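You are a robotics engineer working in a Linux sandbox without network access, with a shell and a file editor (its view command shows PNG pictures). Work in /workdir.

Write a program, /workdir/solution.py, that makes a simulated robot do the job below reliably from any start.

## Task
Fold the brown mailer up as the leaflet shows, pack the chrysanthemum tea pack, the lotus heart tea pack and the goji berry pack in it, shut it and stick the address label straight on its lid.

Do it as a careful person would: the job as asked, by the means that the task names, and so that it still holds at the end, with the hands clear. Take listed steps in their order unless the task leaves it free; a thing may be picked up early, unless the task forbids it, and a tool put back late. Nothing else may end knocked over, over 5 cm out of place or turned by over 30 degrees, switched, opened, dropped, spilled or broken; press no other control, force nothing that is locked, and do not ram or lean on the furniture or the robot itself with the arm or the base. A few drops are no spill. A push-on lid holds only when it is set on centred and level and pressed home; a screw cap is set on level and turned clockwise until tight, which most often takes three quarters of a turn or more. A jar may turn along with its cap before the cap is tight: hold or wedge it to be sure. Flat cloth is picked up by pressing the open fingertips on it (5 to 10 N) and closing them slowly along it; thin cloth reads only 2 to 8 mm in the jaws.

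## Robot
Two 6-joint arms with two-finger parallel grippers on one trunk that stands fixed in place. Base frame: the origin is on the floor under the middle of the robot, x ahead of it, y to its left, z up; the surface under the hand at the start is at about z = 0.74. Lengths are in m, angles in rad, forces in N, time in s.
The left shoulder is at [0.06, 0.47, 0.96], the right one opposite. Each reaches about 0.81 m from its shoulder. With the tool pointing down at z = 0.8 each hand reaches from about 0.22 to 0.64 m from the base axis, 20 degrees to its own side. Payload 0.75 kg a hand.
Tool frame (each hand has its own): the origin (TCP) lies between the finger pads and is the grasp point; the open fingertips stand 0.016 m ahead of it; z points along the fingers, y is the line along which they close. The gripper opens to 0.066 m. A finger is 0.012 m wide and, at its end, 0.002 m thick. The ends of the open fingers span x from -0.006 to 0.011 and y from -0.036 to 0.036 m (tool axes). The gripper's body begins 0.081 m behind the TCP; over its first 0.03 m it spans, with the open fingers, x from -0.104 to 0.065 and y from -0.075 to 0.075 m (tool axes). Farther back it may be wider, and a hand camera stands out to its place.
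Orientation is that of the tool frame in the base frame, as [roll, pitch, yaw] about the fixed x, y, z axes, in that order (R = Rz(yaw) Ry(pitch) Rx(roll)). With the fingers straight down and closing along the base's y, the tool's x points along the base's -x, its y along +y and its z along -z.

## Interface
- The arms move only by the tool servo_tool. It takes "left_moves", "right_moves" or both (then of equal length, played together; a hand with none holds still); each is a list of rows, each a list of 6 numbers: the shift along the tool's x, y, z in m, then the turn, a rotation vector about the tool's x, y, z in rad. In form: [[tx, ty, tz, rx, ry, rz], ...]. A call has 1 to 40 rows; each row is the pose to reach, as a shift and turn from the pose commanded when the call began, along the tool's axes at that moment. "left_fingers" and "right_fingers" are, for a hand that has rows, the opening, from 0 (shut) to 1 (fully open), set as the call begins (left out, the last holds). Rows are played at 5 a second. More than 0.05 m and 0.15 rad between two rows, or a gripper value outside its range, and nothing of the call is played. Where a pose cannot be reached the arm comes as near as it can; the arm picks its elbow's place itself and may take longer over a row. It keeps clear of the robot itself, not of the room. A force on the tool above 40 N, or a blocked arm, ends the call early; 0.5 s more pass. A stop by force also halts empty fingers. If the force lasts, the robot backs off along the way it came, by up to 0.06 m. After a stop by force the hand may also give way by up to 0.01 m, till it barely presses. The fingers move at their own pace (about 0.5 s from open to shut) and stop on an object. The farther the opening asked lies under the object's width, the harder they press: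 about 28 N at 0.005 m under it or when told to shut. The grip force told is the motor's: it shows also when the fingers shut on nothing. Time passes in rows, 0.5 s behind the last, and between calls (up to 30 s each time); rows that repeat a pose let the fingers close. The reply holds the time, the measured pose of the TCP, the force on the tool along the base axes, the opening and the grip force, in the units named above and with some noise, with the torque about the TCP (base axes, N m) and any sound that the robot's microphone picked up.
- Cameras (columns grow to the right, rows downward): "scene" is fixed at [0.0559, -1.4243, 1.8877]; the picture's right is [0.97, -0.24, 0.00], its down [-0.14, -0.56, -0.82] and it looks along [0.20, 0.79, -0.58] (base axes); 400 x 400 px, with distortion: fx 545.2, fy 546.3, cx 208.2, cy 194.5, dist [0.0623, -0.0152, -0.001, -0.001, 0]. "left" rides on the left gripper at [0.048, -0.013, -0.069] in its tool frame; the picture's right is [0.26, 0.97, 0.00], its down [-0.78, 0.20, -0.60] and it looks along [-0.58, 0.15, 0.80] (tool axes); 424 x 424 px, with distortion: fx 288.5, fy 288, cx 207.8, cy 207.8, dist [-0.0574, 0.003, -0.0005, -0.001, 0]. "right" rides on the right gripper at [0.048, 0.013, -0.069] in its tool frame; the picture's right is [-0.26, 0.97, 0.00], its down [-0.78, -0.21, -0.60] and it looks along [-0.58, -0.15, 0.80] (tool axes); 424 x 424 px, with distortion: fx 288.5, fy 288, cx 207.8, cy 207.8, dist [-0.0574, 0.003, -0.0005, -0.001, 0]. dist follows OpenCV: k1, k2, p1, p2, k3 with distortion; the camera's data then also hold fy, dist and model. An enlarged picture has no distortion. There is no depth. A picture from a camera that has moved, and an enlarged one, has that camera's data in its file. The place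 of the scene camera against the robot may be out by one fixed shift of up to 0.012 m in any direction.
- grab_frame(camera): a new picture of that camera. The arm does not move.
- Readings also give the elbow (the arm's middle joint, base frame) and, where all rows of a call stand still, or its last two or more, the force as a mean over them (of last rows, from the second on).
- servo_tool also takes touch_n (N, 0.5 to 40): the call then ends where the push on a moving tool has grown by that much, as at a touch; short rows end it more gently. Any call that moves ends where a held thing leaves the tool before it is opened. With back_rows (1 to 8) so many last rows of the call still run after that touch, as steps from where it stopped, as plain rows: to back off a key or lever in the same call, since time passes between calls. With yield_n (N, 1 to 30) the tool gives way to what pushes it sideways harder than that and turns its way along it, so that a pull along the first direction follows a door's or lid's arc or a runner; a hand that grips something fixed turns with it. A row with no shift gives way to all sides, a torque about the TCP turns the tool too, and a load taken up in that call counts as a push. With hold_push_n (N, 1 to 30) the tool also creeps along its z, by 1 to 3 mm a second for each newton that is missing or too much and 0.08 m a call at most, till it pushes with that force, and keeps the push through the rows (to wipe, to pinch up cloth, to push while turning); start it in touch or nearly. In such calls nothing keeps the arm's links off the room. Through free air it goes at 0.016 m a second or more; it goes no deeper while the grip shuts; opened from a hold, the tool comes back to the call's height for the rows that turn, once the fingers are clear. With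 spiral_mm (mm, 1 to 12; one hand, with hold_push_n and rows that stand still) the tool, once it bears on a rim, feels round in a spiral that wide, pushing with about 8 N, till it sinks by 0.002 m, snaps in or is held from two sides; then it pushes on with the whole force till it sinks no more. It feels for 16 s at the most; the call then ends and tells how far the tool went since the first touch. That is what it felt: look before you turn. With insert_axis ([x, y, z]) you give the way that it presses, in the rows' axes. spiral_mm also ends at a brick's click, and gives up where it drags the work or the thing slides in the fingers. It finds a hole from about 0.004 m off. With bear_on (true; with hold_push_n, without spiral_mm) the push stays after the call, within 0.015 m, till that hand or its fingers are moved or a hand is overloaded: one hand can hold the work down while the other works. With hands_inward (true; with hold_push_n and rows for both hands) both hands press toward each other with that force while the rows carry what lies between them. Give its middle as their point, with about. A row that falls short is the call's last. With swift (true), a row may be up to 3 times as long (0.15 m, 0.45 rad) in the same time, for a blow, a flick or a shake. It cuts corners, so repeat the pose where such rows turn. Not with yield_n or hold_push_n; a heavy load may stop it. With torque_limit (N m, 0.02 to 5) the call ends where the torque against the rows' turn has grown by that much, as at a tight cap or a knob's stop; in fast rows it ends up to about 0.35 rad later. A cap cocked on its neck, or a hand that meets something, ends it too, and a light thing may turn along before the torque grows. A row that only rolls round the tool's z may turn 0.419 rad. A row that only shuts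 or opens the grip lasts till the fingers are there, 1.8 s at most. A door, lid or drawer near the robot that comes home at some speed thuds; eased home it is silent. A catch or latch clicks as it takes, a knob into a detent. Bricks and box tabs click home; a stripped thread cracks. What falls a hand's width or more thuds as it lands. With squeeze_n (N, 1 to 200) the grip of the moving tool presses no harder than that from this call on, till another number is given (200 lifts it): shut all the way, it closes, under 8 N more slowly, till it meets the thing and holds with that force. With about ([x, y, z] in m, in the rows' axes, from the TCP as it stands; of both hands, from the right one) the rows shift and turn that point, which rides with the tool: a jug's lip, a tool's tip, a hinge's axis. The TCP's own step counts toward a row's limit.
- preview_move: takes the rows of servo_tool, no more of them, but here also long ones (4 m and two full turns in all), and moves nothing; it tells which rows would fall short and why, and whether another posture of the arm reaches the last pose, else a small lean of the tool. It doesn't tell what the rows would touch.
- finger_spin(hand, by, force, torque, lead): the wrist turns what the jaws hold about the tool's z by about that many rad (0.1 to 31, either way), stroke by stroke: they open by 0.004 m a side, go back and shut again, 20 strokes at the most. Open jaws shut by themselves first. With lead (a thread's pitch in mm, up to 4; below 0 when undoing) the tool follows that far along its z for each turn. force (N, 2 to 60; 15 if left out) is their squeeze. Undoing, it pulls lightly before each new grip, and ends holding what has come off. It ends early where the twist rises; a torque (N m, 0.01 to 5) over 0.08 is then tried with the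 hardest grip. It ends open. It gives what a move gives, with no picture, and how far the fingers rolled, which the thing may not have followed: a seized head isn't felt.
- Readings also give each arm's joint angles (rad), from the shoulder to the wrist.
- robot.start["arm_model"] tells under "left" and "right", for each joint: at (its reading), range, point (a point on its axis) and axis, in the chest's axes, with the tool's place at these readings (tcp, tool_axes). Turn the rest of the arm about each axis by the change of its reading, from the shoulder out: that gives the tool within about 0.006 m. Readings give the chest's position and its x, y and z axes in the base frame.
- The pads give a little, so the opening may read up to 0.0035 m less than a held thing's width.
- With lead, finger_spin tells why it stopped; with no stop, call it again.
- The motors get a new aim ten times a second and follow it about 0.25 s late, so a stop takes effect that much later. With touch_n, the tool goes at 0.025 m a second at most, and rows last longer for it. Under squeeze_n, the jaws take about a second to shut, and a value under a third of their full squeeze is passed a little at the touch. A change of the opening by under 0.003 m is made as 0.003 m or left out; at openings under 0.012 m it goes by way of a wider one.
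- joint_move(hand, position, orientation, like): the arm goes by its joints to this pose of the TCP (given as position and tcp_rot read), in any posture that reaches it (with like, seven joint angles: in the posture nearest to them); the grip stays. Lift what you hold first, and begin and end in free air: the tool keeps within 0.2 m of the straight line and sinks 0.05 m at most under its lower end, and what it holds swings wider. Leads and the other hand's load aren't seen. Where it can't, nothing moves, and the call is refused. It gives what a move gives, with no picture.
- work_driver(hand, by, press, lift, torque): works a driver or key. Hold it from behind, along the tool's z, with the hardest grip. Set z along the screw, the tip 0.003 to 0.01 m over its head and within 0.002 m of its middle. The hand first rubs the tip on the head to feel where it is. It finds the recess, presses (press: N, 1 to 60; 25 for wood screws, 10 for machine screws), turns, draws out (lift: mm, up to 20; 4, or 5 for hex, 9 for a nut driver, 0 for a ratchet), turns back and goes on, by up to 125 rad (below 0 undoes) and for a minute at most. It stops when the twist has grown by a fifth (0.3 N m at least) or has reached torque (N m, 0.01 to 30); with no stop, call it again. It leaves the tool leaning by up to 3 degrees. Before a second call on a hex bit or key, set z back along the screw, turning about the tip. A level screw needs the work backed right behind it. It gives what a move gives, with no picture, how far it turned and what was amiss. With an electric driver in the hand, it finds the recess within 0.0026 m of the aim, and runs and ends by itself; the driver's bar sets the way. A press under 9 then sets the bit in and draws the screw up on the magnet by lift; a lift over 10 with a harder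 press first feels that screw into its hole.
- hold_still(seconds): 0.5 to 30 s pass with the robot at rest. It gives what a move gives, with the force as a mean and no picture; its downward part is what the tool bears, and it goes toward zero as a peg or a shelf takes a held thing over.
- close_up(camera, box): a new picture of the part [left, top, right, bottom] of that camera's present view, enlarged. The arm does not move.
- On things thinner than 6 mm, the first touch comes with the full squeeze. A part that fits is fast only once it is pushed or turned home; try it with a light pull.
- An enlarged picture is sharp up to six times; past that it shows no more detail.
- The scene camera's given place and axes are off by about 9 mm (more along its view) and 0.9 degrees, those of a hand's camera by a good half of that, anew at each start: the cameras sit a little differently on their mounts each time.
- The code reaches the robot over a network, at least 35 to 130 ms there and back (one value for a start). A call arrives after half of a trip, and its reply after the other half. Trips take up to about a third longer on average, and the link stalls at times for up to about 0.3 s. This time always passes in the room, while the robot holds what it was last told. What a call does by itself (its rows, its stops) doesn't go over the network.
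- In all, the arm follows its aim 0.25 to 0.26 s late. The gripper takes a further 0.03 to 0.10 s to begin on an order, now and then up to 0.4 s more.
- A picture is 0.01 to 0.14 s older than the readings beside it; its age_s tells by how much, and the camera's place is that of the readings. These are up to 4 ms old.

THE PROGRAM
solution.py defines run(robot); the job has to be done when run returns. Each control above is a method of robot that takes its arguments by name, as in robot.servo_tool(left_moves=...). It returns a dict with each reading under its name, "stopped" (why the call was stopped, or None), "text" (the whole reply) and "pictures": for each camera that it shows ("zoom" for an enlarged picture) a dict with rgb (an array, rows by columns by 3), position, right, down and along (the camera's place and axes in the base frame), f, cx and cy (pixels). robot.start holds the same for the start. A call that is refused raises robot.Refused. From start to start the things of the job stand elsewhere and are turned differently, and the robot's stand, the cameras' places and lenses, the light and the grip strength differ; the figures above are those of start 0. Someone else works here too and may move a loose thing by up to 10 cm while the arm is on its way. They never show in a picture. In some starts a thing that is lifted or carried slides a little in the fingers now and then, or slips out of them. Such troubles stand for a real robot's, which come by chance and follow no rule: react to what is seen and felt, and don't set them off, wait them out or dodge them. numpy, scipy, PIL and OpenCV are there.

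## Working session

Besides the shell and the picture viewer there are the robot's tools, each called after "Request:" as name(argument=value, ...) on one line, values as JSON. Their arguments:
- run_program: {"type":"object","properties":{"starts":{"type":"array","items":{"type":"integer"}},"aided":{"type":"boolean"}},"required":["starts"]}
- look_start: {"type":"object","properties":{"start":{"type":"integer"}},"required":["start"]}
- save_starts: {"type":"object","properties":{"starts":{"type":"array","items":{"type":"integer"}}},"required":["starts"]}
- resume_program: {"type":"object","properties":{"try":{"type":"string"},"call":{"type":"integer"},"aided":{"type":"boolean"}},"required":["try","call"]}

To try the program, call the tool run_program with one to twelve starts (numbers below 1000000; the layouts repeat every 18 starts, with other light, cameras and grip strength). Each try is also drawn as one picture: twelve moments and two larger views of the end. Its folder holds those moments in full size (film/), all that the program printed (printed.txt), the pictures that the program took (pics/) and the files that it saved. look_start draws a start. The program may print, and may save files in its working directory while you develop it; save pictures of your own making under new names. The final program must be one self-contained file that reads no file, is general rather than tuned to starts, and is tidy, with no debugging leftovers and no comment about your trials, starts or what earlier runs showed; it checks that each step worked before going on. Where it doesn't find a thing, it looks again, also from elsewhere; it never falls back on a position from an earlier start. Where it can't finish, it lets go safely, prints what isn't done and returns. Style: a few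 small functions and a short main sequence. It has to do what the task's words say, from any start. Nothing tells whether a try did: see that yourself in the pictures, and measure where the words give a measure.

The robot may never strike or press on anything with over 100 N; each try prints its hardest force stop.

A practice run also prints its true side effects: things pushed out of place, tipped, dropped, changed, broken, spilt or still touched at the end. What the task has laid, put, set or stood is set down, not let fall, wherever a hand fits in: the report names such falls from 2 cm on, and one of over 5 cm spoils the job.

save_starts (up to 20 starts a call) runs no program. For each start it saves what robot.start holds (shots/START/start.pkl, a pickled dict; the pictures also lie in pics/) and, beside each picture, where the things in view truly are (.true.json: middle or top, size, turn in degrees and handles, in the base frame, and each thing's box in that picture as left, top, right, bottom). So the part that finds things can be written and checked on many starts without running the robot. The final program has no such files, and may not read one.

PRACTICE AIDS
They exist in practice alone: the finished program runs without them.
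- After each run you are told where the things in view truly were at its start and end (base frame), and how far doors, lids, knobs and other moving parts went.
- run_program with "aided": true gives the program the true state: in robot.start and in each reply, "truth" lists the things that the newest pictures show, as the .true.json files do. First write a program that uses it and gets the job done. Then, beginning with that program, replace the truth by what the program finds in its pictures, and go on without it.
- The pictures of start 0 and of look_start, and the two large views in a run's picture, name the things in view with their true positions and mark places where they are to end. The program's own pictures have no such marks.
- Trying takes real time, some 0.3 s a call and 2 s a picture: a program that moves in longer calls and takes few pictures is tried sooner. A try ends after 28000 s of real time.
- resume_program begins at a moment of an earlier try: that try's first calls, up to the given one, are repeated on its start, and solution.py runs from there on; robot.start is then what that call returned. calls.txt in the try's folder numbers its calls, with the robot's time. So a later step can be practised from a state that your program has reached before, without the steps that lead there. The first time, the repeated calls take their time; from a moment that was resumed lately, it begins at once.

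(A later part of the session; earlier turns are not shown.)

```bash
cd /workdir && cat src/b_model.py src/e_fold.py
```

```text
# ---------------------------------------------------------------- the mailer's shape

def mailer_panels():
    """For each panel of the flat blank: its parent, a point of its crease, the way out from it, and its outline."""
    def mirrored(half):
        return half + [(u, -v) for u, v in half[::-1]]

    panels = {
        'base': (None, None, None, mirrored([(-59, 98.2), (59, 98.2)])),
        'front': ('base', (-59, 0), (-1, 0), mirrored([(-113, 0.1), (-115, 6.5), (-119, 10), (-124, 11), (-124, 95), (-59, 95)])),
        'back': ('base', (59, 0), (1, 0), mirrored([(59, 95), (124, 95)])),
        'lid': ('back', (124, 0), (1, 0), mirrored([(124, 87), (238.7, 87)])),
        'tuck': ('lid', (238.7, 0), (1, 0), mirrored([(238.7, 82.5), (275, 82.5), (282.3, 81), (290.4, 75.8), (295, 69), (297.3, 60)])),
    }
    ear = [(62.6, 95), (62.6, 146), (66.5, 150), (106, 150), (120.3, 124.3), (122, 95)]
    wing = [(126.5, 87), (128.2, 96.5), (131.7, 105), (138, 114), (148, 124.3), (162, 135), (174.6, 142.8), (211.7, 142.8), (232, 87)]
    for side, name in ((1, 'left'), (-1, 'right')):
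        for panel, parent, crease, outline in (
                ('front ear', 'front', 95, [(-u, v) for u, v in ear[::-1]]),
                ('back ear', 'back', 95, ear),
                ('wing', 'lid', 87, wing),
                ('outer', 'base', 98.2, [(-60.4, 98.2), (-60.4, 163.4), (60.4, 163.4), (60.4, 98.2)]),
                ('top', f'{name} outer', 163.4, [(-56.4, 163.4), (-56.1, 170.2), (56.1, 170.2), (56.4, 163.4)]),
                ('inner', f'{name} top', 170.2, [(-56.1, 170.2), (-53.3, 233.5), (53.3, 233.5), (56.1, 170.2)])):
            panels[f'{name} {panel}'] = (parent, (0, side * crease), (0, side), [(u, side * v) for u, v in outline[::side]])
    return panels


PANELS = mailer_panels()
NAMES = list(PANELS)
CARD = 0.003


def crease_line(name):
    """A point (m) and the axis of a panel's crease in the flat blank."""
    _, point, out, _ = PANELS[name]
    return np.array([point[0] / 1000, point[1] / 1000, CARD / 2]), np.array([out[1], -out[0], 0.])


def folded(angles):
    """For each panel, the transform from the flat blank to its place at these crease angles."""
    frames = {'base': np.eye(4)}
    for name in NAMES[1:]:
        point, axis = crease_line(name)
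        axes = turn(axis, radians(angles.get(name, 0)))
        frames[name] = frames[PANELS[name][0]] @ pose(axes, point - axes @ point)
    return frames


def spot(angles, panel, u, v, z=0):
    """Where a point of the flat blank lies when it is folded to these angles."""
    return apply(folded(angles)[panel], np.array([u, v, z]) / 1000) * 1000


def carries(name, panel):
    """Whether the panel moves when the crease of that name is folded."""
    return panel is not None and (panel == name or carries(name, PANELS[panel][0]))


def panel_map():
    """The number of the panel at each mm of the flat blank, which lies round the middle of this picture."""
    picture = np.full((640, 640), -1, np.int16)
    for i, name in enumerate(NAMES):
        cv2.fillPoly(picture, [np.int32((np.array(PANELS[name][3]) + 320) * 8)], i, shift=3)
    return picture


PANEL_MAP = panel_map()


def panel_at(points):
    cells = np.clip(np.nan_to_num(points[..., :2]) * 1000 + 320.5, 0, 639).astype(int)
    return PANEL_MAP[cells[..., 1], cells[..., 0]]


def outline_points(outline, spacing):
    """Evenly spaced points (m) on a clockwise outline (mm), and the way out at each."""
    points, outward = [], []
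    corners = np.c_[np.array(outline, float), np.zeros(len(outline))]
    for start, end in zip(corners, np.roll(corners, -1, 0)):
        count = int(round(norm(end - start) / spacing))
        points += [(start + (end - start) * (i + 0.5) / count) / 1000 for i in range(count)]
        outward += [np.cross(UP, unit(end - start))] * count
    return np.array(points), np.array(outward)


def mailer_edges():
    """Points on the panels' edges, the way out, the panel, and the panel whose crease it is (0 at a cut edge)."""
    edges = []
    for i, name in enumerate(NAMES):
        points, outward = outline_points(PANELS[name][3], 5)
        for point, out, beyond in zip(points, outward, panel_at(points + 0.002 * outward)):
            joined = beyond >= 0 and (PANELS[NAMES[beyond]][0] == name or PANELS[name][0] == NAMES[beyond])
            edges.append((point, out, i, max(i, beyond) if joined else 0))
    return [np.array(column) for column in zip(*edges)]


EDGE_POINT, EDGE_OUT, EDGE_PANEL, EDGE_CREASE = mailer_edges()
CARRIES = np.array([[carries(name, panel) for name in NAMES[1:]] for panel in NAMES])


# ---------------------------------------------------------------- holding, sliding and trying again
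# Moves at the mailer are written for the left hand and the left side; Arm.at mirrors them for the right.

def back_off(rig):
    """Lets go and draws both hands back along their fingers and up."""
    for arm in rig.arms:
        arm.holding = False
        for _ in range(2):
            with contextlib.suppress(Trouble):
                arm.go(arm.goal(), arm.goal(), opening=arm.opening() + 10, squeeze_n=200)
                if arm.goal()[2, 3] < TABLE + 0.19:
                    arm.go(arm.goal() @ pose(origin=-0.06 * UP))
                    arm.rise(max(0.02, TABLE + 0.15 - arm.goal()[2, 3]))
                break


def achieve(box, what, action, check, tries=3):
    """Does the action, which is told how often it was done before, until the check passes."""
    for attempt in range(tries):
        try:
            action(attempt)
        except Trouble as trouble:
            print(f'{what}: {trouble}')
            back_off(box.rig)
        if check():
            return
    raise Trouble(f'could not {what}')


def creases_within(box, limits, *arms):
    """Looks at the named creases and tells whether each lies within its limits. limits: name -> (guesses, low, high)."""
    box.look(*arms, guesses={name: guesses for name, (guesses, _, _) in limits.items()})
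    return all(low <= box[name] <= high for name, (_, low, high) in limits.items())


def hold_down(box, arm, place, lean_u, lean_v, azimuth, force, opening=0):
    """Holds the mailer down with the fingertips, unless the hand does so already."""
    def holds():
        return arm.push.any() and norm(arm.at(box.place, place, lean_u, lean_v, azimuth)[:2, 3] - arm.actual()[:2, 3]) < 0.014

    if holds():
        return
    if arm.push.any():
        arm.rise(0.06)
    goal = arm.at(box.place, place, lean_u, lean_v, azimuth)
    outward = lean_v * (place[2] > 20)
    box.fly_in(arm, shifted(goal, arm.way_in(box.place, [-0.1, outward, 1]) * (0.11 - place[2] / 1000)), opening)
    arm.touch_down(goal, force)
    box.look(arm.other)
    if not holds():
        raise Trouble('the mailer has moved')


def tipped_back(place, angle):
    """The mailer's frame when it is tipped up about its back crease."""
    return place @ pose(origin=0.06 * U) @ pose(turn(V, radians(angle))) @ pose(origin=-0.06 * U)


def leave(box, arm):
    arm.rise()
    box.park(arm)


def slide(box, goal):
    """Slides the blank over the table with a fingertip on each side flap."""
    rig, start = box.rig, box.place
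    u, v = (35, 150) if box['back'] < 15 else (0, 170)

    def tip(arm, place, z):
        return arm.at(place, [u, v, z], 0.1, 0.1, 180)

    rig.fly({arm: [tip(arm, start, 110)] for arm in rig.arms}, opening=0)
    for arm in rig.arms:
        arm.touch_down(tip(arm, start, 3), 13)
    lags = {arm: arm.miss() for arm in rig.arms}
    pulls = {arm: arm.push + 3 * unit(tip(arm, goal, 5)[:3, 3] - tip(arm, start, 5)[:3, 3]) for arm in rig.arms}
    rig.go({arm: [(tip(arm, place, 5), pulls[arm]) for place in between(start, goal, 0.005, 0.03)] for arm in rig.arms})
    box.place = goal
    for _ in range(3):
        rig.go({arm: [(arm.goal(), arm.push + 700 * (arm.miss() - lags[arm]) * [1, 1, 0])] for arm in rig.arms})
    rig.go({arm: [tip(arm, goal, 12), tip(arm, goal, 110)] for arm in rig.arms})


def move_blank(box, x, y):
    """Brings the blank, square to the robot, to this place."""
    def there():
        return norm(box.look()[:2, 3] - [x, y]) < 0.012 and abs(yaw_of(box.place)) < 4

    if not there():
        achieve(box, 'slide the blank into place', lambda _: slide(box, on_table(x, y)), there, 5)


# ---------------------------------------------------------------- front and back walls

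FRONT_HOLD = ([30, 20, 3], 0, 0.55, -90)


def prise(box, arm, crease, edge, out, lean, azimuth, opening, force, top, step):
    """One stroke that lifts a flat panel: the outer finger presses on its cut edge and goes up along its arc.

    edge(angle) is the point of the edge, out the way out from it. A first stroke may leave only a slight bend, but
    that lets the finger go deeper on the next.
    """
    point = np.array([0.008, np.sign(out[0]) * opening / 2000, TIP[2]])
    start = max(0, box[crease])
    sink = -np.clip(edge(start)[2], 0, 12) * (np.r_[lean, 1] + 0.1 * out)
    rim, shift = edge(start) + sink, np.zeros(3)

    def finger(place):
        return arm.at(box.place, place + shift, *lean, azimuth, point)

    def load(angle):
        share = np.interp(angle, [30, 60, 80], [1, 0.5, 0.2])
        return arm.way_in(box.place @ pose(turn(crease_line(crease)[1], radians(angle))), 2 * UP - force * share * out)

    inward = arm.way_in(box.place, -out)
    arm.fly(finger(edge(start) + 8 * out + [0, 90, 100]), opening=opening)
    arm.go(finger(edge(start) + 8 * out + 40 * UP), finger(rim + 7 * out + 8 * UP))
    arm.trim()
    for _ in range(2):
        arm.go(finger(rim + 5 * out), (finger(rim + 5 * out), -2 * UP), (finger(rim), -2 * UP),
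               (finger(rim), force * inward - 2 * UP), step=0.003)
        short = 1000 * arm.miss() @ inward
        if abs(short) < 1 or shift.any():
            break
        shift = np.clip(short, -4, 4) * out
    arm.go(*[(finger(edge(angle) + sink), load(angle)) for angle in np.linspace(start, top, int(top / 8))[1:]], step=step)
    box.rig.wait(2)
    clear = edge(min(top, 70))
    arm.go(finger(clear + sink), finger(clear + 20 * UP), finger(edge(0) + 8 * out + (clear[2] + 20) * UP))


def lift_lid(box, arm, x, y):
    """Raises the back wall with the lid far enough for a finger to get behind it."""
    def stroke(attempt):
        if not arm.other.push.any():
            move_blank(box, x, y)
        hold_down(box, arm.other, [-45, 15, 3], 0.05, 0.6, 90, 20)
        prise(box, arm, 'back', lambda angle: spot({'back': angle, 'lid': box['lid']}, 'lid', 226.5, 102.5),
              heading(20.2), (0.114, 0.415), 105.7, 50, (7.5, 7.5, 9, 6.5)[attempt % 4], 98, 0.015)
        arm.go(shifted(arm.goal(), arm.way_in(box.place, [-0.05, 0.12, 0])))
        box.know({'lid': 0}, 1)

    box.know({'back': 0}, 4)
    achieve(box, 'lift the lid', stroke, lambda: creases_within(box, {'back': (range(0, 64, 4), 36, 90)}, arm), 16)
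    leave(box, arm.other)


def overfold_front(box, arm, top):
    """Reaches under the raised front wall and folds it well past upright, so that it springs back to upright."""
    point, start = np.array([0.008, 0, TIP[2]]), box['front']

    def behind_edge(angle, depth, clear=0):
        return arm.at(box.place, spot({'front': angle}, 'front', -124, 40) - depth * np.array([0.22, 0.45, 1]) - clear * U, 0, 0.45, 0, point)

    def on_face(angle, radius):
        return arm.at(box.place, spot({'front': angle}, 'front', -59 - radius, 35), -0.25, 0.35, 0, point)

    def normal(angle):
        return (box.place @ folded({'front': angle})['front'])[:3, 2]

    arm.fly(behind_edge(start, -40, 12), opening=0)
    arm.go(behind_edge(start, 20, 6))
    arm.go(*[(behind_edge(angle, np.interp(angle, [start, 100], [20, 10])), 4 * normal(angle)) for angle in np.linspace(start, 100, 6)],
           *[(on_face(angle, 55), force * normal(angle)) for angle, force in ((120, 5), (top - 8, 6), (top, 8))], step=0.008)
    arm.crease(normal(top))
    arm.go(on_face(130, 55), on_face(110, 60), on_face(90, 70), on_face(90, 110))


def lift_front(box, arm, goal):
    """One hand tips the blank by its raised lid. The other takes the front wall, bends it up and sets the blank at the goal."""
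    tipper, start, tilt = arm.other, box.place, box['back'] - 2

    def on_lid(angle, z=3):
        return tipper.at(start, spot({'back': angle}, 'back', 139, 35, z), -0.15, 0.45, -90)

    def jaws(place, tilt, slope, radius):
        wall = tipped_back(place, tilt) @ folded({'front': slope - tilt})['front']
        return shifted(tool_at(wall, [-59 - radius, 25 * arm.side, 1.5], [1, -0.25 * arm.side, 0], arm.side * V), 0.003 * UP)

    slope = max(62, tilt + box['front'] + 10)
    tipper.fly(shifted(on_lid(tilt), 0.07 * UP), opening=0)
    tipper.go(on_lid(tilt, 15), *[on_lid(angle) for angle in np.linspace(tilt, 3, 4)], step=0.012)
    before = shifted(jaws(start, tilt, slope, 25), 0.055 * (tipped_back(start, tilt + box['front'])[:3, :3] @ -U))
    arm.fly(before @ pose(origin=-0.03 * UP), before, opening=FULL_OPENING)
    arm.go(before, jaws(start, tilt, slope, 25))
    arm.take_card()
    tipper.go(shifted(on_lid(3), 0.02 * UP), tipper.at(start, [85, 120, 130], 0, 0.5, -90))
    arm.go(*[jaws(place, *key, 25) for place, key in zip(between(start, goal, 1, 4, 5), np.linspace([tilt, slope], [0, 100], 6)[1:])], step=0.012)
    box.place = goal
    box.rig.wait(2)
    arm.go(jaws(goal, 0, 85, 25))
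    tipper.touch_down(tipper.at(goal, *FRONT_HOLD), 27)
    arm.grip(FULL_OPENING)
    arm.rise(0.07)


def fold_front(box, arm, x, y):
    def lift(_):
        if arm.other.push.any():
            leave(box, arm.other)
        lift_front(box, arm, on_table(x, y))

    def overfold(attempt):
        hold_down(box, arm.other, *FRONT_HOLD, 27)
        overfold_front(box, arm, 145 + 3 * attempt)
        box.know({'front': 82, 'left front ear': -12, 'right front ear': -12}, 6)

    achieve(box, 'lift the front wall', lift, lambda: creases_within(box, {'front': (range(0, 74, 4), 30, 95)}, arm))
    achieve(box, 'fold the front wall', overfold, lambda: creases_within(box, {'front': (range(24, 104, 4), 70, 110)}, arm))
    leave(box, arm.other)


def overfold_back(box, arm, top):
    """Reaches under the lid's wing and folds the back wall well past upright."""
    def under_wing(depth, clear):
        edge = spot({'back': box['back'], 'lid': box['lid']}, 'lid', 226.5 + clear, 102.5)
        return arm.at(box.place, edge - depth * np.array([0, 0.55, 1]), 0, 0.55, -90)

    def behind(angle, radius, v, z, lean_u, lean_v):
        return arm.at(box.place, spot({'back': angle}, 'back', 59 + radius, v, z), lean_u, lean_v, -90)

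    def normal(angle):
        return (box.place @ folded({'back': angle})['back'])[:3, 2]

    keys = [(60, 150, 108, -14, 0.3, 0.55), (80, 150, 105, -8, 0.7, 0.55), (95, 150, 98, -2, 0.85, 0.55), (110, 130, 80, -1, 0.85, 0.5),
            (125, 100, 55, -1, 0.7, 0.4), (136, 70, 30, -1, 0.5, 0.3), (top, 57, 20, -1, 0.3, 0.3)]
< truncated lines 331-334 >
...top))
    arm.go(*[behind(*key) for key in ((140, 55, 20, -1, 0.3, 0.3), (125, 55, 50, -1, 0.7, 0.4), (100, 60, 80, -3, 0.85, 0.55),
                                      (80, 90, 150, -20, 0.7, 0.7), (80, 150, 220, -20, 0.5, 0.7))])


def fold_back(box, arm, x, y):
    def fold(attempt):
        move_blank(box, x, y)
        hold_down(box, arm.other, [0, 190, 3], 0, 0.45, -90, 27, FULL_OPENING)
        overfold_back(box, arm, 147 + 3 * attempt)
        box.know({'left back ear': -15, 'right back ear': -15}, 6)
        arm.other.rise()

    achieve(box, 'fold the back wall', fold, lambda: creases_within(box, {'back': (range(30, 104, 4), 72, 110), 'lid': ((-5, 5), -30, 30)}))


# ---------------------------------------------------------------- ears and side walls

def on_front_wall(box, arm, z):
    return arm.at(box.place, [-59, 40, z], 0, 0.45, -90)


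def clamp(box, arm):
    """Takes the front wall between the jaws and presses the mailer down by it, unless the hand does so already."""
    if not arm.push.any():
        lean = spot({'front': box['front']}, 'front', -124, 0)[0] + 59
        box.fly_in(arm, shifted(on_front_wall(box, arm, 110), lean / 1000 * U), 44)
        arm.go(shifted(on_front_wall(box, arm, 62), lean / 1000 * U), on_front_wall(box, arm, 35))
        arm.take_card()
        arm.go((arm.goal(), -4 * UP))
        arm.bear(15)
        box.know({'front': 90}, 3)
        box.look(arm.other)


def unclamp(box, arm):
    arm.go(arm.goal())
    arm.grip(20)
    leave(box, arm)


def fold_front_ear(box, arm, top):
    """Pushes the ear in from behind, then takes ear and wall between the jaws to crease it."""
    wall, start = box['front'], min(0, box[f'{arm.name} front ear']) - 15

    def finger(angle, length, height, z, y, lean_u):
        place = spot({'front': wall, 'left front ear': angle}, 'left front ear', -59 - height, 95 + length, z)
        return arm.at(box.place, place, lean_u, 0.22, -90, TIP + y / 1000 * V)

    def on_wall(height, opening):
        return arm.at(box.place, spot({'front': wall}, 'front', -59 - height, 62), 0, 0.22, -90, TIP + opening / 2000 * V)

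    arm.fly(finger(start, 44, 130, -2, 22, -0.12), opening=44)
    arm.go(finger(start, 44, 24, -2, 22, -0.12))
    arm.go(*[finger(*key, 22, -0.12) for key in ((0, 44, 24, -2), (30, 42, 22, -3), (60, 40, 24, -5), (100, 40, 28, -5))], step=0.01)
    box.rig.wait(2)
    arm.go(finger(70, 44, 40, -5, 22, -0.12), finger(50, 48, 90, -5, 22, -0.12))
    arm.go(finger(22, 44, 90, -3, -33, 0), finger(22, 44, 38, -3, -33, 0), opening=FULL_OPENING)
    arm.go(*[finger(*key, -33, 0) for key in ((60, 42, 38, -5), (90, 40, 38, -5), (130, 40, 38, -4))], step=0.01)
    gap = 40 * np.sin(radians(top)) + 3
    arm.go(*[on_wall(38, gap)] * 3, opening=gap)
    box.rig.wait(4)
    arm.go(on_wall(38, 44), on_wall(110, 44), opening=FULL_OPENING)


def fold_back_ear(box, arm, top):
    """Pushes the ear in from behind, low down, with the hand leaning far out."""
    wall, start = box['back'], min(-5, box[f'{arm.name} back ear']) - 16
    away = arm.way_in(box.place, [0, 0.04, 0.06])

    def finger(angle, length, height):
        place = spot({'back': wall, 'left back ear': angle}, 'left back ear', 59 + height, 95 + length, -4)
        return arm.at(box.place, place, np.interp(angle, [-25, 30, 90, 155], [0, -0.1, -0.2, -0.45]),
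                      np.interp(angle, [30, 90], [1.45, 1.1]), np.interp(angle, [60, 155], [0, 20]))

    arm.fly(shifted(finger(start, 46, 32), away + 0.06 * UP), opening=0)
    arm.go(shifted(finger(start, 46, 32), away), finger(start, 56, 44))
    arm.trim()
    arm.go(finger(start, 49, 28))
    arm.go(*[finger(*key) for key in ((0, 47, 28), (30, 45, 28), (60, 42, 28), (90, 42, 32), (120, 42, 36), (top, 42, 38))], step=0.01)
    arm.crease(arm.way_in(box.place, folded({'back': wall, 'left back ear': top})['left back ear'][:3, 2]), 6)
    last = finger(70, 48, 60)
    arm.go(finger(120, 42, 40), finger(90, 42, 44), last, shifted(last, away + [-0.04, 0, 0.03]))


def right_back_wall(box, arm, top):
    """Takes the tuck flap by its side edge and sets the back wall upright by it."""
    def jaws(angle, v=62):
        flap = box.place @ folded({**box.angles, 'back': angle})['tuck']
        return tool_at(flap, [275, arm.side * v, 1.5], [-0.3, -arm.side, 0], -U)

    arm.fly(jaws(box['back'], 170), opening=FULL_OPENING)
    arm.go(jaws(box['back']))
    arm.grip(8, 2)
    arm.go(*[jaws(angle) for angle in np.linspace(box['back'], top, 4)[1:]], step=0.015)
    box.rig.wait(2)
    arm.go(jaws(90), jaws(88), jaws(88, 170), opening=FULL_OPENING)


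def fold_ears(box, arm):
    def step(what, move, tops, limits):
        def action(attempt):
            clamp(box, arm.other)
            move(box, arm, tops[attempt])

        achieve(box, what, action, lambda: creases_within(box, limits, arm), len(tops))

    front, back = f'{arm.name} front ear', f'{arm.name} back ear'
    ear, wall = range(-30, 110, 5), range(55, 100, 5)
    step(f'fold the {front}', fold_front_ear, (152, 156, 160), {front: (ear, 72, 125)})
    box.know({front: box[front]}, 4)
    step(f'fold the {back}', fold_back_ear, (158, 163, 168), {back: (ear, 68, 125), 'back': (wall, 40, 110)})
    box.know({back: box[back]}, 4)


def on_side_flap(outer, curl, radius, z):
    return spot({'left outer': outer, 'left top': curl / 2, 'left inner': curl / 2}, 'left inner', -5, 170.2 + radius, z)


def lift_side(box, arm):
    """The other hand tips the mailer back, so that a finger gets under the side flap and can bend it up."""
    holder, held, push = arm.other, arm.other.goal(), arm.other.push

    def finger(place):
        return arm.at(box.place, place, 0, 0.55, 180, TIP + 0.033 * V)

    def tipped(angle):
        return tipped_back(box.place, angle) @ inv(box.place) @ held

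    arm.fly(finger([-24, 246, 130]), opening=FULL_OPENING)
    holder.go(*[tipped(angle) for angle in np.linspace(0, 30, 5)])
    arm.go(finger([-24, 246, 50]), finger([-24, 244, 28]))
    arm.go(finger([-24, 220, 28]))
    box.rig.go({holder: [tipped(angle) for angle in np.linspace(30, 0, 5)] + [(held, push)],
                arm: [finger(place) for place in np.linspace([-24, 220, 28], [-20, 203, 42], 6)]})
    arm.go(*[finger(on_side_flap(angle, 15, 40, -3)) for angle in np.linspace(30, 90, 6)], step=0.015)
    box.rig.wait(3)
    arm.go(finger(on_side_flap(70, 10, 42, -3)), finger(on_side_flap(50, 10, 45, -3)), finger([-5, 200, 150]))


def wrap_side(box, arm):
    """Wraps the flap over the ears with the inner finger, so that the double wall ends up between the jaws."""
    start, curl = box[f'{arm.name} outer'], box[f'{arm.name} top'] + box[f'{arm.name} inner']

    def finger(place, opening=FULL_OPENING, lean_v=0.):
        return arm.at(box.place, place, -0.17, lean_v, 0, TIP + (opening / 2 + 1) / 1000 * V)

    if curl < 50:
        edge = on_side_flap(start, curl, 63, 0)
        arm.fly(finger(edge + [0, 18, 50], 20, 0.15), opening=20)
        arm.go(finger(edge + [0, 18, -24], 20, 0.15))
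        arm.go(*[finger(on_side_flap(angle, curl, 63, 0) + [0, 6, -22], 20, 0.15) for angle in np.linspace(start, 80, 4)], step=0.012)
        arm.go(finger(on_side_flap(90, curl, 63, 0) + [0, 6, -22], lean_v=0.15))
        arm.grip(FULL_OPENING, 2)
        keys = [(90, 30, 43, -8), (90, 60, 43, -5), (90, 90, 43, -1)]
    else:
        arm.fly(finger(on_side_flap(start, curl, 45, -1) + 60 * UP, lean_v=0.1), opening=FULL_OPENING)
        keys = [(start, curl, 45, -8), *np.linspace((start, curl, 45, -1), (90, 110, 47, -1), 4)]
    arm.go(*[finger(on_side_flap(*key), lean_v=0.1) for key in keys], step=0.012)
    for angle, radius in ((115, 48), (135, 54), (155, 58)):
        place = on_side_flap(90, angle, radius, -1)
        arm.go(*[finger(place, 104 - place[1])] * 2, step=0.012, opening=104 - place[1])


def latch_side(box, arm):
    """Pinches the double wall, rising until its tabs slip over the floor, then slides down till they click home."""
    def pinch(z):
        return arm.at(box.place, [-5, 95, z], -0.17, 0, 0)

    for squeeze in (16, 20, 24):
        for z in range(17, 39, 3):
            arm.go(*[pinch(z)] * 5, opening=0, squeeze_n=squeeze)
            if arm.opening() < 10.5:
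                break
        for force in range(6, 31, 6):
            if box.rig.clicks < 2 and arm.opening() < 13 and arm.reading('ft_force')[2] < 27:
                arm.go(*[(pinch(z - force / 2), -force * UP)] * 2, step=0.004)
        if box.rig.clicks >= 2:
            break
        arm.go(*[pinch(17)] * 4, opening=arm.opening() + 3)
    arm.go(pinch(z - 9), pinch(z - 9), pinch(90), opening=26, squeeze_n=200)


def seat_side(box, arm):
    """Presses the top of the double wall home."""
    arm.fly(arm.at(box.place, [0, 92, 110], -0.17, 0, 0), opening=0)
    arm.touch_down(arm.at(box.place, [0, 92, 67], -0.17, 0, 0), 21)
    arm.rise(0.06)


def fold_side(box, arm):
    """Folds one side's ears in and rolls its double wall over them."""
    outer, top, inner = (f'{arm.name} {panel}' for panel in ('outer', 'top', 'inner'))

    def lift(_):
        clamp(box, arm.other)
        lift_side(box, arm)
        box.know({top: 3, inner: 3}, 5)

    def nudge(attempt):
        clamp(box, arm.other)
        right_back_wall(box, arm, 98 + 3 * attempt)

    def roll(_):
        clamp(box, arm.other)
        box.rig.clicks = 0
        wrap_side(box, arm)
        latch_side(box, arm)

    def locked():
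        if box.rig.clicks:
            box.know({top: 82, inner: 98}, 0.3)
            return creases_within(box, {outer: ((50, 70, 90), 80, 100)}, arm)
        box.look(arm, guesses={outer: range(30, 91, 10), top: range(0, 76, 15), inner: range(10, 71, 20)})

    fold_ears(box, arm)
    achieve(box, f'lift the {arm.name} side', lift, lambda: creases_within(box, {outer: (range(0, 75, 5), 24, 90), 'back': (range(55, 100, 5), 40, 110)}, arm))
    if box['back'] < 87:
        achieve(box, 'set the back wall upright', nudge, lambda: creases_within(box, {'back': (range(55, 100, 5), 87, 100)}, arm))
    achieve(box, f'roll the {arm.name} side in', roll, locked)
    achieve(box, f'press the {arm.name} side home', lambda _: seat_side(box, arm), lambda: box.rig.clicks >= 2)
    box.know({outer: 90, top: 92, inner: 87, f'{arm.name} front ear': 90, f'{arm.name} back ear': 90}, 0.3)
    box.know({'front': 90}, 0.5)
    box.know({'back': 89}, 2)


def carry_box(box, arm, y):
    """Draws the mailer to this y with the hand that clamps its front wall, unless it lies near enough."""
    x = 0.33 - 0.06 * y

    def there():
        return norm(box.place[:2, 3] - [x, y]) < 0.015 and abs(yaw_of(box.place)) < 6

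    def carry(_):
        clamp(box, arm)
        push, goal = arm.push, on_table(x, y)
        held = goal @ inv(box.place) @ arm.goal()
        arm.go(shifted(arm.goal(), 0.002 * UP), shifted(held, 0.002 * UP), (held, push), step=0.008)
        box.place = goal
        box.look(arm.other)

    if not there():
        achieve(box, 'draw the mailer into place', carry, there)


# ---------------------------------------------------------------- wings, tuck flap and shutting

def fold_wing(box, arm, top):
    """Wraps the wing round with the outer finger, from the side, and creases it between the jaws."""
    lid = box.place @ folded(box.angles)['lid']

    def finger(angle, length, z, opening=FULL_OPENING):
        place = spot({'left wing': angle}, 'left wing', 179, 87 + length, z)
        return tool_at(lid, place * [1, arm.side, 1], [-0.3, -arm.side, 0], -U, TIP - arm.side * (opening / 2 + 1) / 1000 * V)

    arm.fly(finger(-10, 140, -10), opening=FULL_OPENING)
    arm.go(finger(-10, 80, -20), finger(-10, 32, -12))
    arm.go(*[finger(*key) for key in ((0, 32, -4), (30, 36, 0), (60, 42, 2), (90, 42, 2), (120, 42, 0))], step=0.01)
    for angle, opening in ((135, 42), (top, 22 + (157 - top) * 0.7)):
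        arm.go(*[finger(angle, 42, -2, opening)] * 3, step=0.01, opening=opening)
    box.rig.wait(4)
    arm.go(*[finger(130, 46, -2, 60)] * 2, finger(100, 50, -4), finger(60, 70, -10), finger(30, 110, -10), opening=FULL_OPENING)


def fold_wings(box):
    for arm in box.rig.arms:
        def fold(attempt):
            hold_down(box, arm.other, [-15, 8, 3], -0.15, 0.12, -90, 22)
            fold_wing(box, arm, 157 + 4 * attempt)

        wing = f'{arm.name} wing'
        achieve(box, f'fold the {wing}', fold, lambda: creases_within(box, {wing: (range(0, 115, 5), 87, 115)}, arm))
        box.know({wing: box[wing]}, 2)
        leave(box, arm.other)


def fold_tuck(box, arm, top):
    """Takes the tuck flap by its side edge and turns it over."""
    def jaws(angle, v=62):
        flap = box.place @ folded({**box.angles, 'tuck': angle})['tuck']
        return tool_at(flap, [284.7, arm.side * v, 1.5], [-0.3, -arm.side, 0], U)

    start = box['tuck']
    arm.fly(jaws(start, 130), opening=36)
    arm.go(jaws(start))
    arm.take_card()
    arm.go(*[jaws(angle) for angle in np.linspace(start, top, 9)[1:]])
    box.rig.wait(3)
    arm.go(jaws(top - 15), jaws(top - 30))
    arm.go(jaws(top - 30), jaws(top - 30), jaws(top - 30, 160), opening=36)


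def push_lid(box, arm):
    """Pushes the lid forward far enough for it to stay leaning over the box."""
    def finger(angle, z):
        return arm.at(box.place, spot({'back': 90, 'lid': angle}, 'lid', 219, 10, z), np.interp(angle, [0, 60], [0.5, 0.1]), 0.55, -90)

    arm.fly(arm.at(box.place, [60, 180, 220], 0.2, 0.55, -90), shifted(finger(0, -30), arm.way_in(box.place, [0, 0.1, 0.02])), opening=0)
    arm.go(finger(0, -20))
    arm.go(*[finger(angle, -1) for angle in (0, 15, 30, 45, 57)], step=0.012)
    box.rig.wait(3)
    arm.go(finger(40, -5), finger(25, -15), arm.at(box.place, [13, 0, 190], 0, 0.3, -90))


def tuck_in(box, arm):
    """Comes down with open jaws astride the lid's front crease: one finger steers the flap, the other lowers the lid."""
    def jaws(u, z):
        return arm.at(box.place, [u + 33, 0, z], 0, 0.3, -90)

    forward = box.place[:3, 0]
    arm.go(jaws(-54, 185), opening=FULL_OPENING)
    arm.go(*[(jaws(u, z), push * forward) for u, z, push in ((-56, 150, 0), (-61, 120, 0), (-55, 102, 2), (-42, 95, 5), (-44, 85, 4),
                                                             (-49, 78, 2), (-70, 78, 0), (-95, 74, 0), (-97, 67, 0))], step=0.008)
    arm.bear(15)
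    box.rig.wait(5)
    arm.rise(0.06)


def shut(box):
    arm, holder = box.rig.arms

    def hold():
        hold_down(box, holder, [10, 95, 68], 0, 0.9, -90, 23)

    def fold(attempt):
        hold()
        fold_tuck(box, arm, 100 + 8 * attempt)

    def close(_):
        hold()
        push_lid(box, arm)
        tuck_in(box, arm)
        holder.rise(0.06)

    achieve(box, 'fold the tuck flap', fold, lambda: creases_within(box, {'tuck': (range(0, 90, 5), 45, 90)}, arm))
    achieve(box, 'shut the lid', close, lambda: creases_within(box, {'lid': (range(20, 95, 5), 86, 100), 'tuck': ((55, 70, 88), 0, 120)}))
```

```bash
cd /workdir && cat src/f_main.py dev/h.py
```

```text
# ---------------------------------------------------------------- packs and label

def level(height, x, y):
    return shifted(on_table(x, y), height / 1000 * UP)


def views_over(arm, places):
    """Pictures straight down from over these places on the arm's own side."""
    views = []
    for x, y, z in places:
        arm.fly(arm.at(on_table(0, 0), [x, y, z], 0.25, 0, 180), opening=FULL_OPENING)
        arm.rig.wait(0.5)
        views.append(View(arm))
    return views


def survey_packs(rig, names):
    """The frames on the tops of these packs."""
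    views = []
    for places in ([(380, 310, 230), (380, 490, 230)], [(300, 250, 200), (300, 560, 200), (450, 400, 200)]):
        views += views_over(rig.left, places)
        packs = {name: find_pack(views, name, level(BOARD_HEIGHT + PACK_HEIGHT, 0.45, 0.4), 270) for name in names}
        if all(top is not None for top in packs.values()):
            return packs
    raise Trouble('not all tea packs were found')


def survey_label(rig):
    """The frame of the label on its feeder."""
    views = []
    for places in ([(330, 290, 240), (330, 430, 240)], [(260, 230, 220), (260, 500, 220), (420, 380, 220)]):
        views += views_over(rig.right, places)
        label = find_label(views, level(FEEDER_HEIGHT, 0.36, -0.36), 200)
        if label is not None:
            label = find_label(views_over(rig.right, [(1000 * label[0, 3] - 10, -1000 * label[1, 3], 150)]), label, 20)
        if label is not None:
            return label
    raise Trouble('the label was not found')


def free_lane(packs, label):
    """The least and the greatest y at which the squared blank clears the label feeder and the tea board."""
    board = np.vstack([apply(top, outline_points([(-77, -50), (-77, 50), (77, 50), (77, -50)], 10)[0]) for top in packs.values()])
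    feeder = apply(label, [[u, v, 0] for u in (-0.011, 0.1) for v in (-0.06, 0.06)])
    return feeder[:, 1].max() + 0.237, min(y - np.interp(x, [0.43, 0.45], [0.237, 0.15]) for x, y, _ in board)


def over_pack(frame, u, v, z):
    """The hand over a pack that lies along u, a little off its middle so that it clears the upright lid."""
    return tool_at(frame, [u - 11, v, z], [0.22, 0, -1], U)


def pick_pack(arm, name, top):
    """Takes a pack from above. It is looked at again on the way down, as it may be moved meanwhile."""
    for _ in range(6):
        top = max((top, top @ pose(turn(UP, np.pi))), key=lambda top: min(arm.ease_of(over_pack(top, 0, 0, z)) for z in (-10, 75)))
        arm.fly(over_pack(top, 0, 0, 75), opening=FULL_OPENING, squeeze_n=200)
        for z in (None, 18):
            if z:
                arm.go(over_pack(top, 0, 0, z))
                arm.trim()
            arm.rig.wait(0.5)
            seen, top = top, find_pack([View(arm)], name, top, 25 if z else 110)
            if top is None or norm(top[:3, 3] - seen[:3, 3]) > (0.004 if z else 0.012) or abs(yaw_of(inv(seen) @ top)) > (5 if z else 20):
                break
        else:
            arm.go(over_pack(top, 0, 0, -10))
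            arm.grip(0, 6, squeeze_n=9)
            if 39 < arm.opening() < 50:
                arm.holding = True
                return arm.go(over_pack(top, 0, 0, 0), over_pack(top, 0, 0, 85))
            arm.grip(FULL_OPENING, squeeze_n=200)
        arm.go(over_pack(seen, 0, 0, 75))
        top = survey_packs(arm.rig, [name])[name] if top is None else top
    raise Trouble(f'the {name} pack could not be gripped')


def place_pack(box, arm, v):
    """Carries the pack in front of the wing into the box and sets it on the floor."""
    def hand(u, z, v=v):
        return over_pack(box.place, u, v, z)

    arm.fly(hand(-55, 105, 230))
    arm.go(hand(-55, 100), hand(0, 85), hand(4, 35))
    arm.trim()
    arm.go(hand(4, 10), step=0.008)
    arm.holding = False
    arm.grip(51, squeeze_n=200)
    arm.go(hand(4, 70), hand(-10, 115))


def spread_packs(box, arm):
    """Opens the jaws between the first two packs to make room for the third."""
    arm.go(over_pack(box.place, -5, 0, 80), over_pack(box.place, 15, 0, 35), opening=0)
    arm.trim()
    arm.go(over_pack(box.place, 15, 0, 9))
    for opening in (30, 48):
        arm.grip(opening, 1)
    arm.go(over_pack(box.place, 15, 0, 70), over_pack(box.place, -10, 0, 115))


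def in_box(box, name):
    """Looks down into the box. Gives the place (mm) of the pack, or None if it doesn't lie there."""
    arm, views = box.rig.left, []
    arm.go(over_pack(box.place, -55, 1000 * apply(inv(box.place), arm.goal()[:3, 3])[1], 130), opening=FULL_OPENING, squeeze_n=200)
    for v in (25, -25):
        arm.go(over_pack(box.place, -45, v, 130))
        box.rig.wait(0.5)
        views.append(View(arm))
    top = find_pack(views, name, box.place @ pose(origin=(CARD + PACK_HEIGHT / 1000) * UP), 65)
    return None if top is None else apply(inv(box.place), top[:3, 3]) * 1000


def pack_teas(box, packs):
    """Lays the packs side by side in the box."""
    arm = box.rig.left
    box.look()
    for name, v in zip(packs, (-31, 31, 0)):
        def put(attempt):
            pick_pack(arm, name, survey_packs(box.rig, [name])[name] if attempt else packs[name])
            place_pack(box, arm, v)

        arm.fly(over_pack(box.place, -55, 230, 120))
        achieve(box, f'pack the {name} pack', put, lambda: in_box(box, name) is not None)
        if v > 0:
            spread_packs(box, arm)
        arm.go(over_pack(box.place, -55, 0, 125), over_pack(box.place, -55, 230, 120))


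def label_grip(frame, u, v, z, dip):
    """The right hand pinching the label from its side, with the fingertips on a place of the label's frame."""
    return tool_at(frame, [u, v, z], heading(90, dip), heading(180))


def take_label(rig):
    """Comes down with the jaws astride the edge of the label's free end, pinches it and lifts it off."""
    arm, label = rig.right, survey_label(rig)
    arm.fly(label_grip(label, -36, -25, 110, 52), opening=42)
    arm.go(label_grip(label, -36, -25, 30, 52))
    arm.trim()
    arm.go(label_grip(label, -36, -25, 2, 52), label_grip(label, -36, -8, 3, 25))
    arm.trim()
    arm.grip(0, 4, squeeze_n=200)
    arm.go(label_grip(label, -33, -8, 20, 25), label_grip(label, -20, -8, 80, 25), step=0.008)


def lay_label(box):
    """Sets the label's far end on the lid, holds it there with the left hand, draws the right out and presses it on."""
    presser, arm = box.rig.arms
    grip = label_grip(np.eye(4), -36, -8, 0, 0)

    def held(place, pitch, roll):
        axes = turn(V, radians(pitch)) @ turn(U, -radians(roll))
        return box.place @ pose(axes, np.array(place) / 1000 - axes @ [-0.036, -0.008, 0])

    def dab(u):
        presser.touch_down(presser.at(box.place, [u, -9, 67], 0, 0.5, -90), 9)

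    arm.go(held([-25, -120, 150], 0, 10) @ grip, held([-25, -17, 120], -5, 5) @ grip, held([-25, -17, 101], -5, 5) @ grip)
    arm.trim()
    box.rig.wait(0.5)
    expected = arm.actual() @ inv(grip) @ pose(turn(V, radians(5)), [0, 0, -0.003])
    label, contrast = search([View(presser)], lambda view: np.log(view.balanced()[2] + 20), (62, label_pattern), expected, 15, 24)
    if contrast < 0.15:
        raise Trouble('the label is not in the hand')
    grip = inv(label) @ expected @ grip
    presser.fly(presser.at(box.place, [30, 20, 140], 0, 0.5, -90), opening=0)
    arm.go(held([-25, -17, 108], 22, 5) @ grip, held([-25, -17, 99], 22, 5) @ grip, step=0.005)
    dab(30)
    arm.go(held([-30, -17, 84], 12, 14) @ grip, step=0.005)
    arm.grip(8)
    arm.go(*[held(place, 12, 18) @ grip for place in ([-30, -30, 84], [-31, -45, 82], [-31, -65, 80], [-33, -110, 100])], step=0.005)
    arm.rise(0.06)
    for u in (10, -10, -32):
        presser.rise(0.014)
        dab(u)
    presser.rise(0.06)


def stick_label(box):
    def stick(_):
        take_label(box.rig)
        lay_label(box)

    def stuck():
        box.park()
        views = box.views(box.rig.arms, False)
        label, contrast = search(views, lambda view: np.log(view.balanced()[2] + 20), (62, label_pattern),
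                                 box.place @ pose(origin=[0, -0.009, 0.066]), 25, 24)
        return contrast > 0.15 and abs(yaw_of(inv(box.place) @ label)) < 10

    achieve(box, 'stick the label on', stick, stuck, 2)


# ---------------------------------------------------------------- the job

def fold_mailer(box, low, high):
    """Folds the walls and wings up. low and high bound the y at which the flat blank may lie."""
    left, right = box.rig.arms
    x, y = box.place[0, 3], max(low + 0.018, min(-0.015, high - 0.02))
    near = left if y > 0.02 else right
    lift_lid(box, near, np.clip(x, 0.305, 0.32), y)
    fold_front(box, right, 0.338, y)
    fold_back(box, right, 0.33 - 0.3 * max(0, y), y)
    carry_box(box, right, y)
    fold_side(box, left)
    unclamp(box, right)
    carry_box(box, left, np.clip(low + 0.085, -0.005, 0.165))
    fold_side(box, right)
    carry_box(box, left, max(-0.005, low + 0.004))
    unclamp(box, left)
    fold_wings(box)


def run(robot):
    rig = Rig(robot)
    left_to_do = ['fold the mailer', 'pack the teas', 'shut the lid', 'stick the label on']
    try:
        box = calibrate(rig)
        packs = survey_packs(rig, PACKS)
        lane = free_lane(packs, survey_label(rig))
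        for step in (lambda: fold_mailer(box, *lane), lambda: pack_teas(box, packs), lambda: shut(box), lambda: stick_label(box)):
            step()
            left_to_do.pop(0)
    except Trouble as trouble:
        back_off(rig)
        print(f'Stopped: {trouble}. Not done: {", ".join(left_to_do)}.')


# ======== development harness (appended to the program) ========
import pickle, os, glob, traceback, inspect, time, builtins
np.set_printoptions(precision=1, suppress=True, linewidth=250)
class D:
    f = open('log.txt', 'w'); n = 0; truth = {}; stamp = {}; fix = np.eye(4); done = {}; count = {}; target = None; path = []; rig = None; box = None
    trace = open('trace.txt', 'w'); fmax = 0; looks = []
def say(*a): builtins.print(*a, file=D.f, flush=True)
def print(*a): say('!!', f'#{D.n}', *a)
def short(n): return ''.join(w[0] for w in n.split()).upper() if ' ' in n else n
TN = {'front wall': 'front', 'back wall': 'back', 'lid': 'lid', 'tuck flap': 'tuck'}
for a_ in ('left', 'right'): TN.update({f'{a_} {k}': f'{a_} {v}' for k, v in {'front ear': 'front ear', 'back ear': 'back ear', 'outer wall': 'outer', 'wall top': 'top', 'inner wall': 'inner', 'lid wing': 'wing'}.items()})
def true_box():
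    m = D.truth.get('brown mailer'); return m and D.fix @ on_table(*m['centre'][:2], m['yaw'] + 90)
def true_angles(since): return {TN[n[13:]]: t['now'] for n, t in D.truth.items() if 'now' in t and n[13:] in TN and D.stamp[n] >= since}
def rel(a, b): t = to_twist(inv(a) @ b); return f'[{t[0]*1000:.0f} {t[1]*1000:.0f} {degrees(t[5]):.0f}]'
def true_frame(name):
    for n, t in D.truth.items():
        if n.startswith(name): return D.fix @ pose(turn(UP, radians(t['yaw'])), t['centre'])
_call = Rig.call
def call(s, name, **k):
    if D.target: return s.reply
    D.rig = s; D.n += 1; r = _call(s, name, **k)
    for t in r.get('truth') or []: D.truth[t['name']] = t; D.stamp[t['name']] = D.n
    if 'left_position' in r and D.box is not None:
        who = [x.function for x in inspect.stack(0)[1:9] if x.function not in ('play', 'go', 'fly', '<lambda>', 'wrapped', 'skipping')][:2]; o = ''
        for a in s.arms:
            if f'{a.name}_moves' in k or name == 'hold_still' and a.push.any():
                o += f" {a.name[0]}{(apply(inv(D.box.place) @ a.actual(), TIP)*1000).round().astype(int)} F{a.reading('ft_force').round().astype(int)} w{a.opening():.0f}"
        if o:
            b = true_box(); an = true_angles(D.n); old = getattr(D, 'an', {}); D.an = {**old, **an}; m = D.truth.get('brown mailer')
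            if b is not None and D.stamp['brown mailer'] == D.n: o += ' box' + rel(D.box.place, b) + (f" tilt{m['tilt']:.0f}" if m['tilt'] else '')
            builtins.print(' '.join(f"{D.n} {'<'.join(who)}{o} {' '.join(f'{short(n)}={v:.0f}' for n, v in an.items() if abs(v - old.get(n, 0)) > 1.5)} {r.get('heard') or ''} {r.get('stopped') or ''}".split()), file=D.trace, flush=True)
        D.fmax = max(D.fmax, *[norm(a.reading('ft_force')) for a in s.arms])
    return r
Rig.call = call
def skipping(f):
    def skipping(s, *a, **k): return (s.place if isinstance(s, Mailer) else None) if D.target else f(s, *a, **k)
    return skipping
for c_, n_ in ((Rig, 'go'), (Rig, 'fly'), (Rig, 'play'), (Arm, 'bear'), (Arm, 'trim'), (Arm, 'crease')): setattr(c_, n_, skipping(getattr(c_, n_)))
def freeze(v): return dict(arm=v.arm.name, camera=v.camera, lens=v.lens, rgb=v.rgb.astype(np.uint8), clear=v.clear.astype(bool), colours=[getattr(v.arm, k, None) for k in ('grey', 'brown', 'gain')], joints=v.joints)
_fit = Mailer.fit
def fit(s, views, *a, **k):
    D.views = views; r = _fit(s, views, *a, **k); D.quality = r[0]; return r
Mailer.fit = fit
_look = Mailer.look
def look(s, *arms, **k):
    if D.target: return s.place
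    before = dict(place=s.place, angles=dict(s.angles), play=dict(s.play), guesses=k.get('guesses', {})); t0 = time.process_time()
    try: return _look(s, *arms, **k)
    finally:
        since = D.n - len(D.views) + 1; b = true_box(); T = true_angles(since)
        pickle.dump(dict(before, views=[freeze(v) for v in D.views], true=(b, T), fit=(s.place, s.angles), what=D.path[-1:]), open(f'look_{D.n:04d}.pkl', 'wb'))
        o = ' '.join(f"{short(n)}={v:.0f}" + (f'/{T[n]:.0f}' if n in T else '') for n, v in s.angles.items() if n in before['guesses'] or abs(v - T.get(n, v)) > 7)
        say(f"  #{D.n} q{D.quality:.2f} mv{rel(before['place'], s.place)} err{rel(b, s.place) if b is not None else ''} {o} F{D.fmax:.0f}" + (f' cpu{time.process_time()-t0:.0f}' if time.process_time() - t0 > 6 else '')); D.fmax = 0
Mailer.look = look
def state():
    return dict(arms=[{k: v for k, v in a.__dict__.items() if k not in ('rig', 'other')} for a in D.rig.arms], box=D.box and {k: v for k, v in D.box.__dict__.items() if k != 'rig'}, fix=D.fix, n=D.n, done=D.done, truth=D.truth, stamp=D.stamp, clock=D.rig.reply['clock'], pos=D.rig.reply['left_position'] + D.rig.reply['right_position'])
def restore(rig):
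    S = copy.deepcopy(D.saved); D.rig = rig
    for a, d in zip(rig.arms, S['arms']): a.__dict__.update(d)
    if D.box is None: D.box = Mailer(rig, None)
    D.box.__dict__.update(S['box']); D.fix, D.n, D.truth, D.stamp = S['fix'], S['n'], S['truth'], S['stamp']
def stage(name):
    f = globals()[name]
    def wrapped(*a, **k):
        label = a[1] if name == 'achieve' else name
        if name == 'achieve' and D.path and D.path[-1][0].startswith('*'): return f(*a, **k)
        key = tuple(D.path) + (label,); D.count[key] = D.count.get(key, 0) + 1; D.path.append(('*' * (name == 'achieve') + label, D.count[key])); here = tuple(D.path)
        try:
            if D.target:
                if name == 'calibrate': restore(a[0]); return D.box
                if here == D.target: D.target = None; restore(D.rig)
                elif here != D.target[:len(here)]: return D.done.get(here)
            if not D.target and D.box is not None and not any(p[0].startswith('*') for p in D.path[:-1]):
                if D.last != D.n: D.rig.wait(0.5); D.last = D.n; pickle.dump(dict(state(), path=here), open(f'mark_{D.n:04d}.pkl', 'wb'))
                say(f"{'.' * (len(D.path) - 1)}{label} @{D.n} t{D.rig.reply['clock']:.0f}")
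                if label == STOP: raise Trouble('dev stop')
            r = f(*a, **k)
            if name == 'calibrate':
                D.box = r; b = true_box()
                if b is not None: D.fix = r.place @ inv(b); say('cal', rel(b, r.place), 'at', r.place[:2, 3] * 1000, round(yaw_of(r.place)), *[(x.offsets * 1000).round().astype(int) for x in D.rig.arms])
                return r
            if name == 'survey_packs': say('  packs', *[rel(true_frame(n), t) for n, t in r.items() if true_frame(n) is not None])
            if name == 'survey_label' and true_frame('address') is not None: say('  label', r is not None and rel(true_frame('address') @ pose(turn(UP, np.pi / 2)), r))
            D.done[here] = r; return r
        finally: D.path.pop()
    globals()[name] = wrapped
D.last = -1; STOP = None
for n_ in 'calibrate survey_packs survey_label move_blank lift_lid fold_front fold_back fold_side unclamp carry_box fold_wings pack_teas shut stick_label achieve'.split():
    if n_ in globals(): stage(n_)
def keep_views(name):
    f = globals()[name]
    def wrapped(views, *a):
        r = f(views, *a); pickle.dump(dict(views=[freeze(v) for v in views], args=a, result=r, truth=D.truth, fix=D.fix), open(f'{name}_{D.n:04d}.pkl', 'wb')); return r
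    globals()[name] = wrapped
for n_ in ('find_pack', 'find_label'): keep_views(n_)
_run = run
def run(robot):
    if robot.start['clock'] > 0:
        for p in sorted(glob.glob('/workdir/runs/*_start%s/mark_*.pkl' % os.getcwd().split('start')[-1].split('_')[0]), reverse=True):
            S = pickle.load(open(p, 'rb'))
            if 'path' in S and abs(S['clock'] - robot.start['clock']) < 0.3 and norm(np.array(S['pos']) - np.array(list(robot.start['left_position']) + list(robot.start['right_position']))) < 0.004:
                D.saved, D.target, D.done = S, S['path'], S['done']; D.last = S['n']; say('resume', p[14:], S['path'][-1]); break
        else: return say('no mark')
    try: _run(robot)
    except Exception: say(traceback.format_exc())
    say('end t', D.rig.reply['clock'], 'calls', D.n)
```

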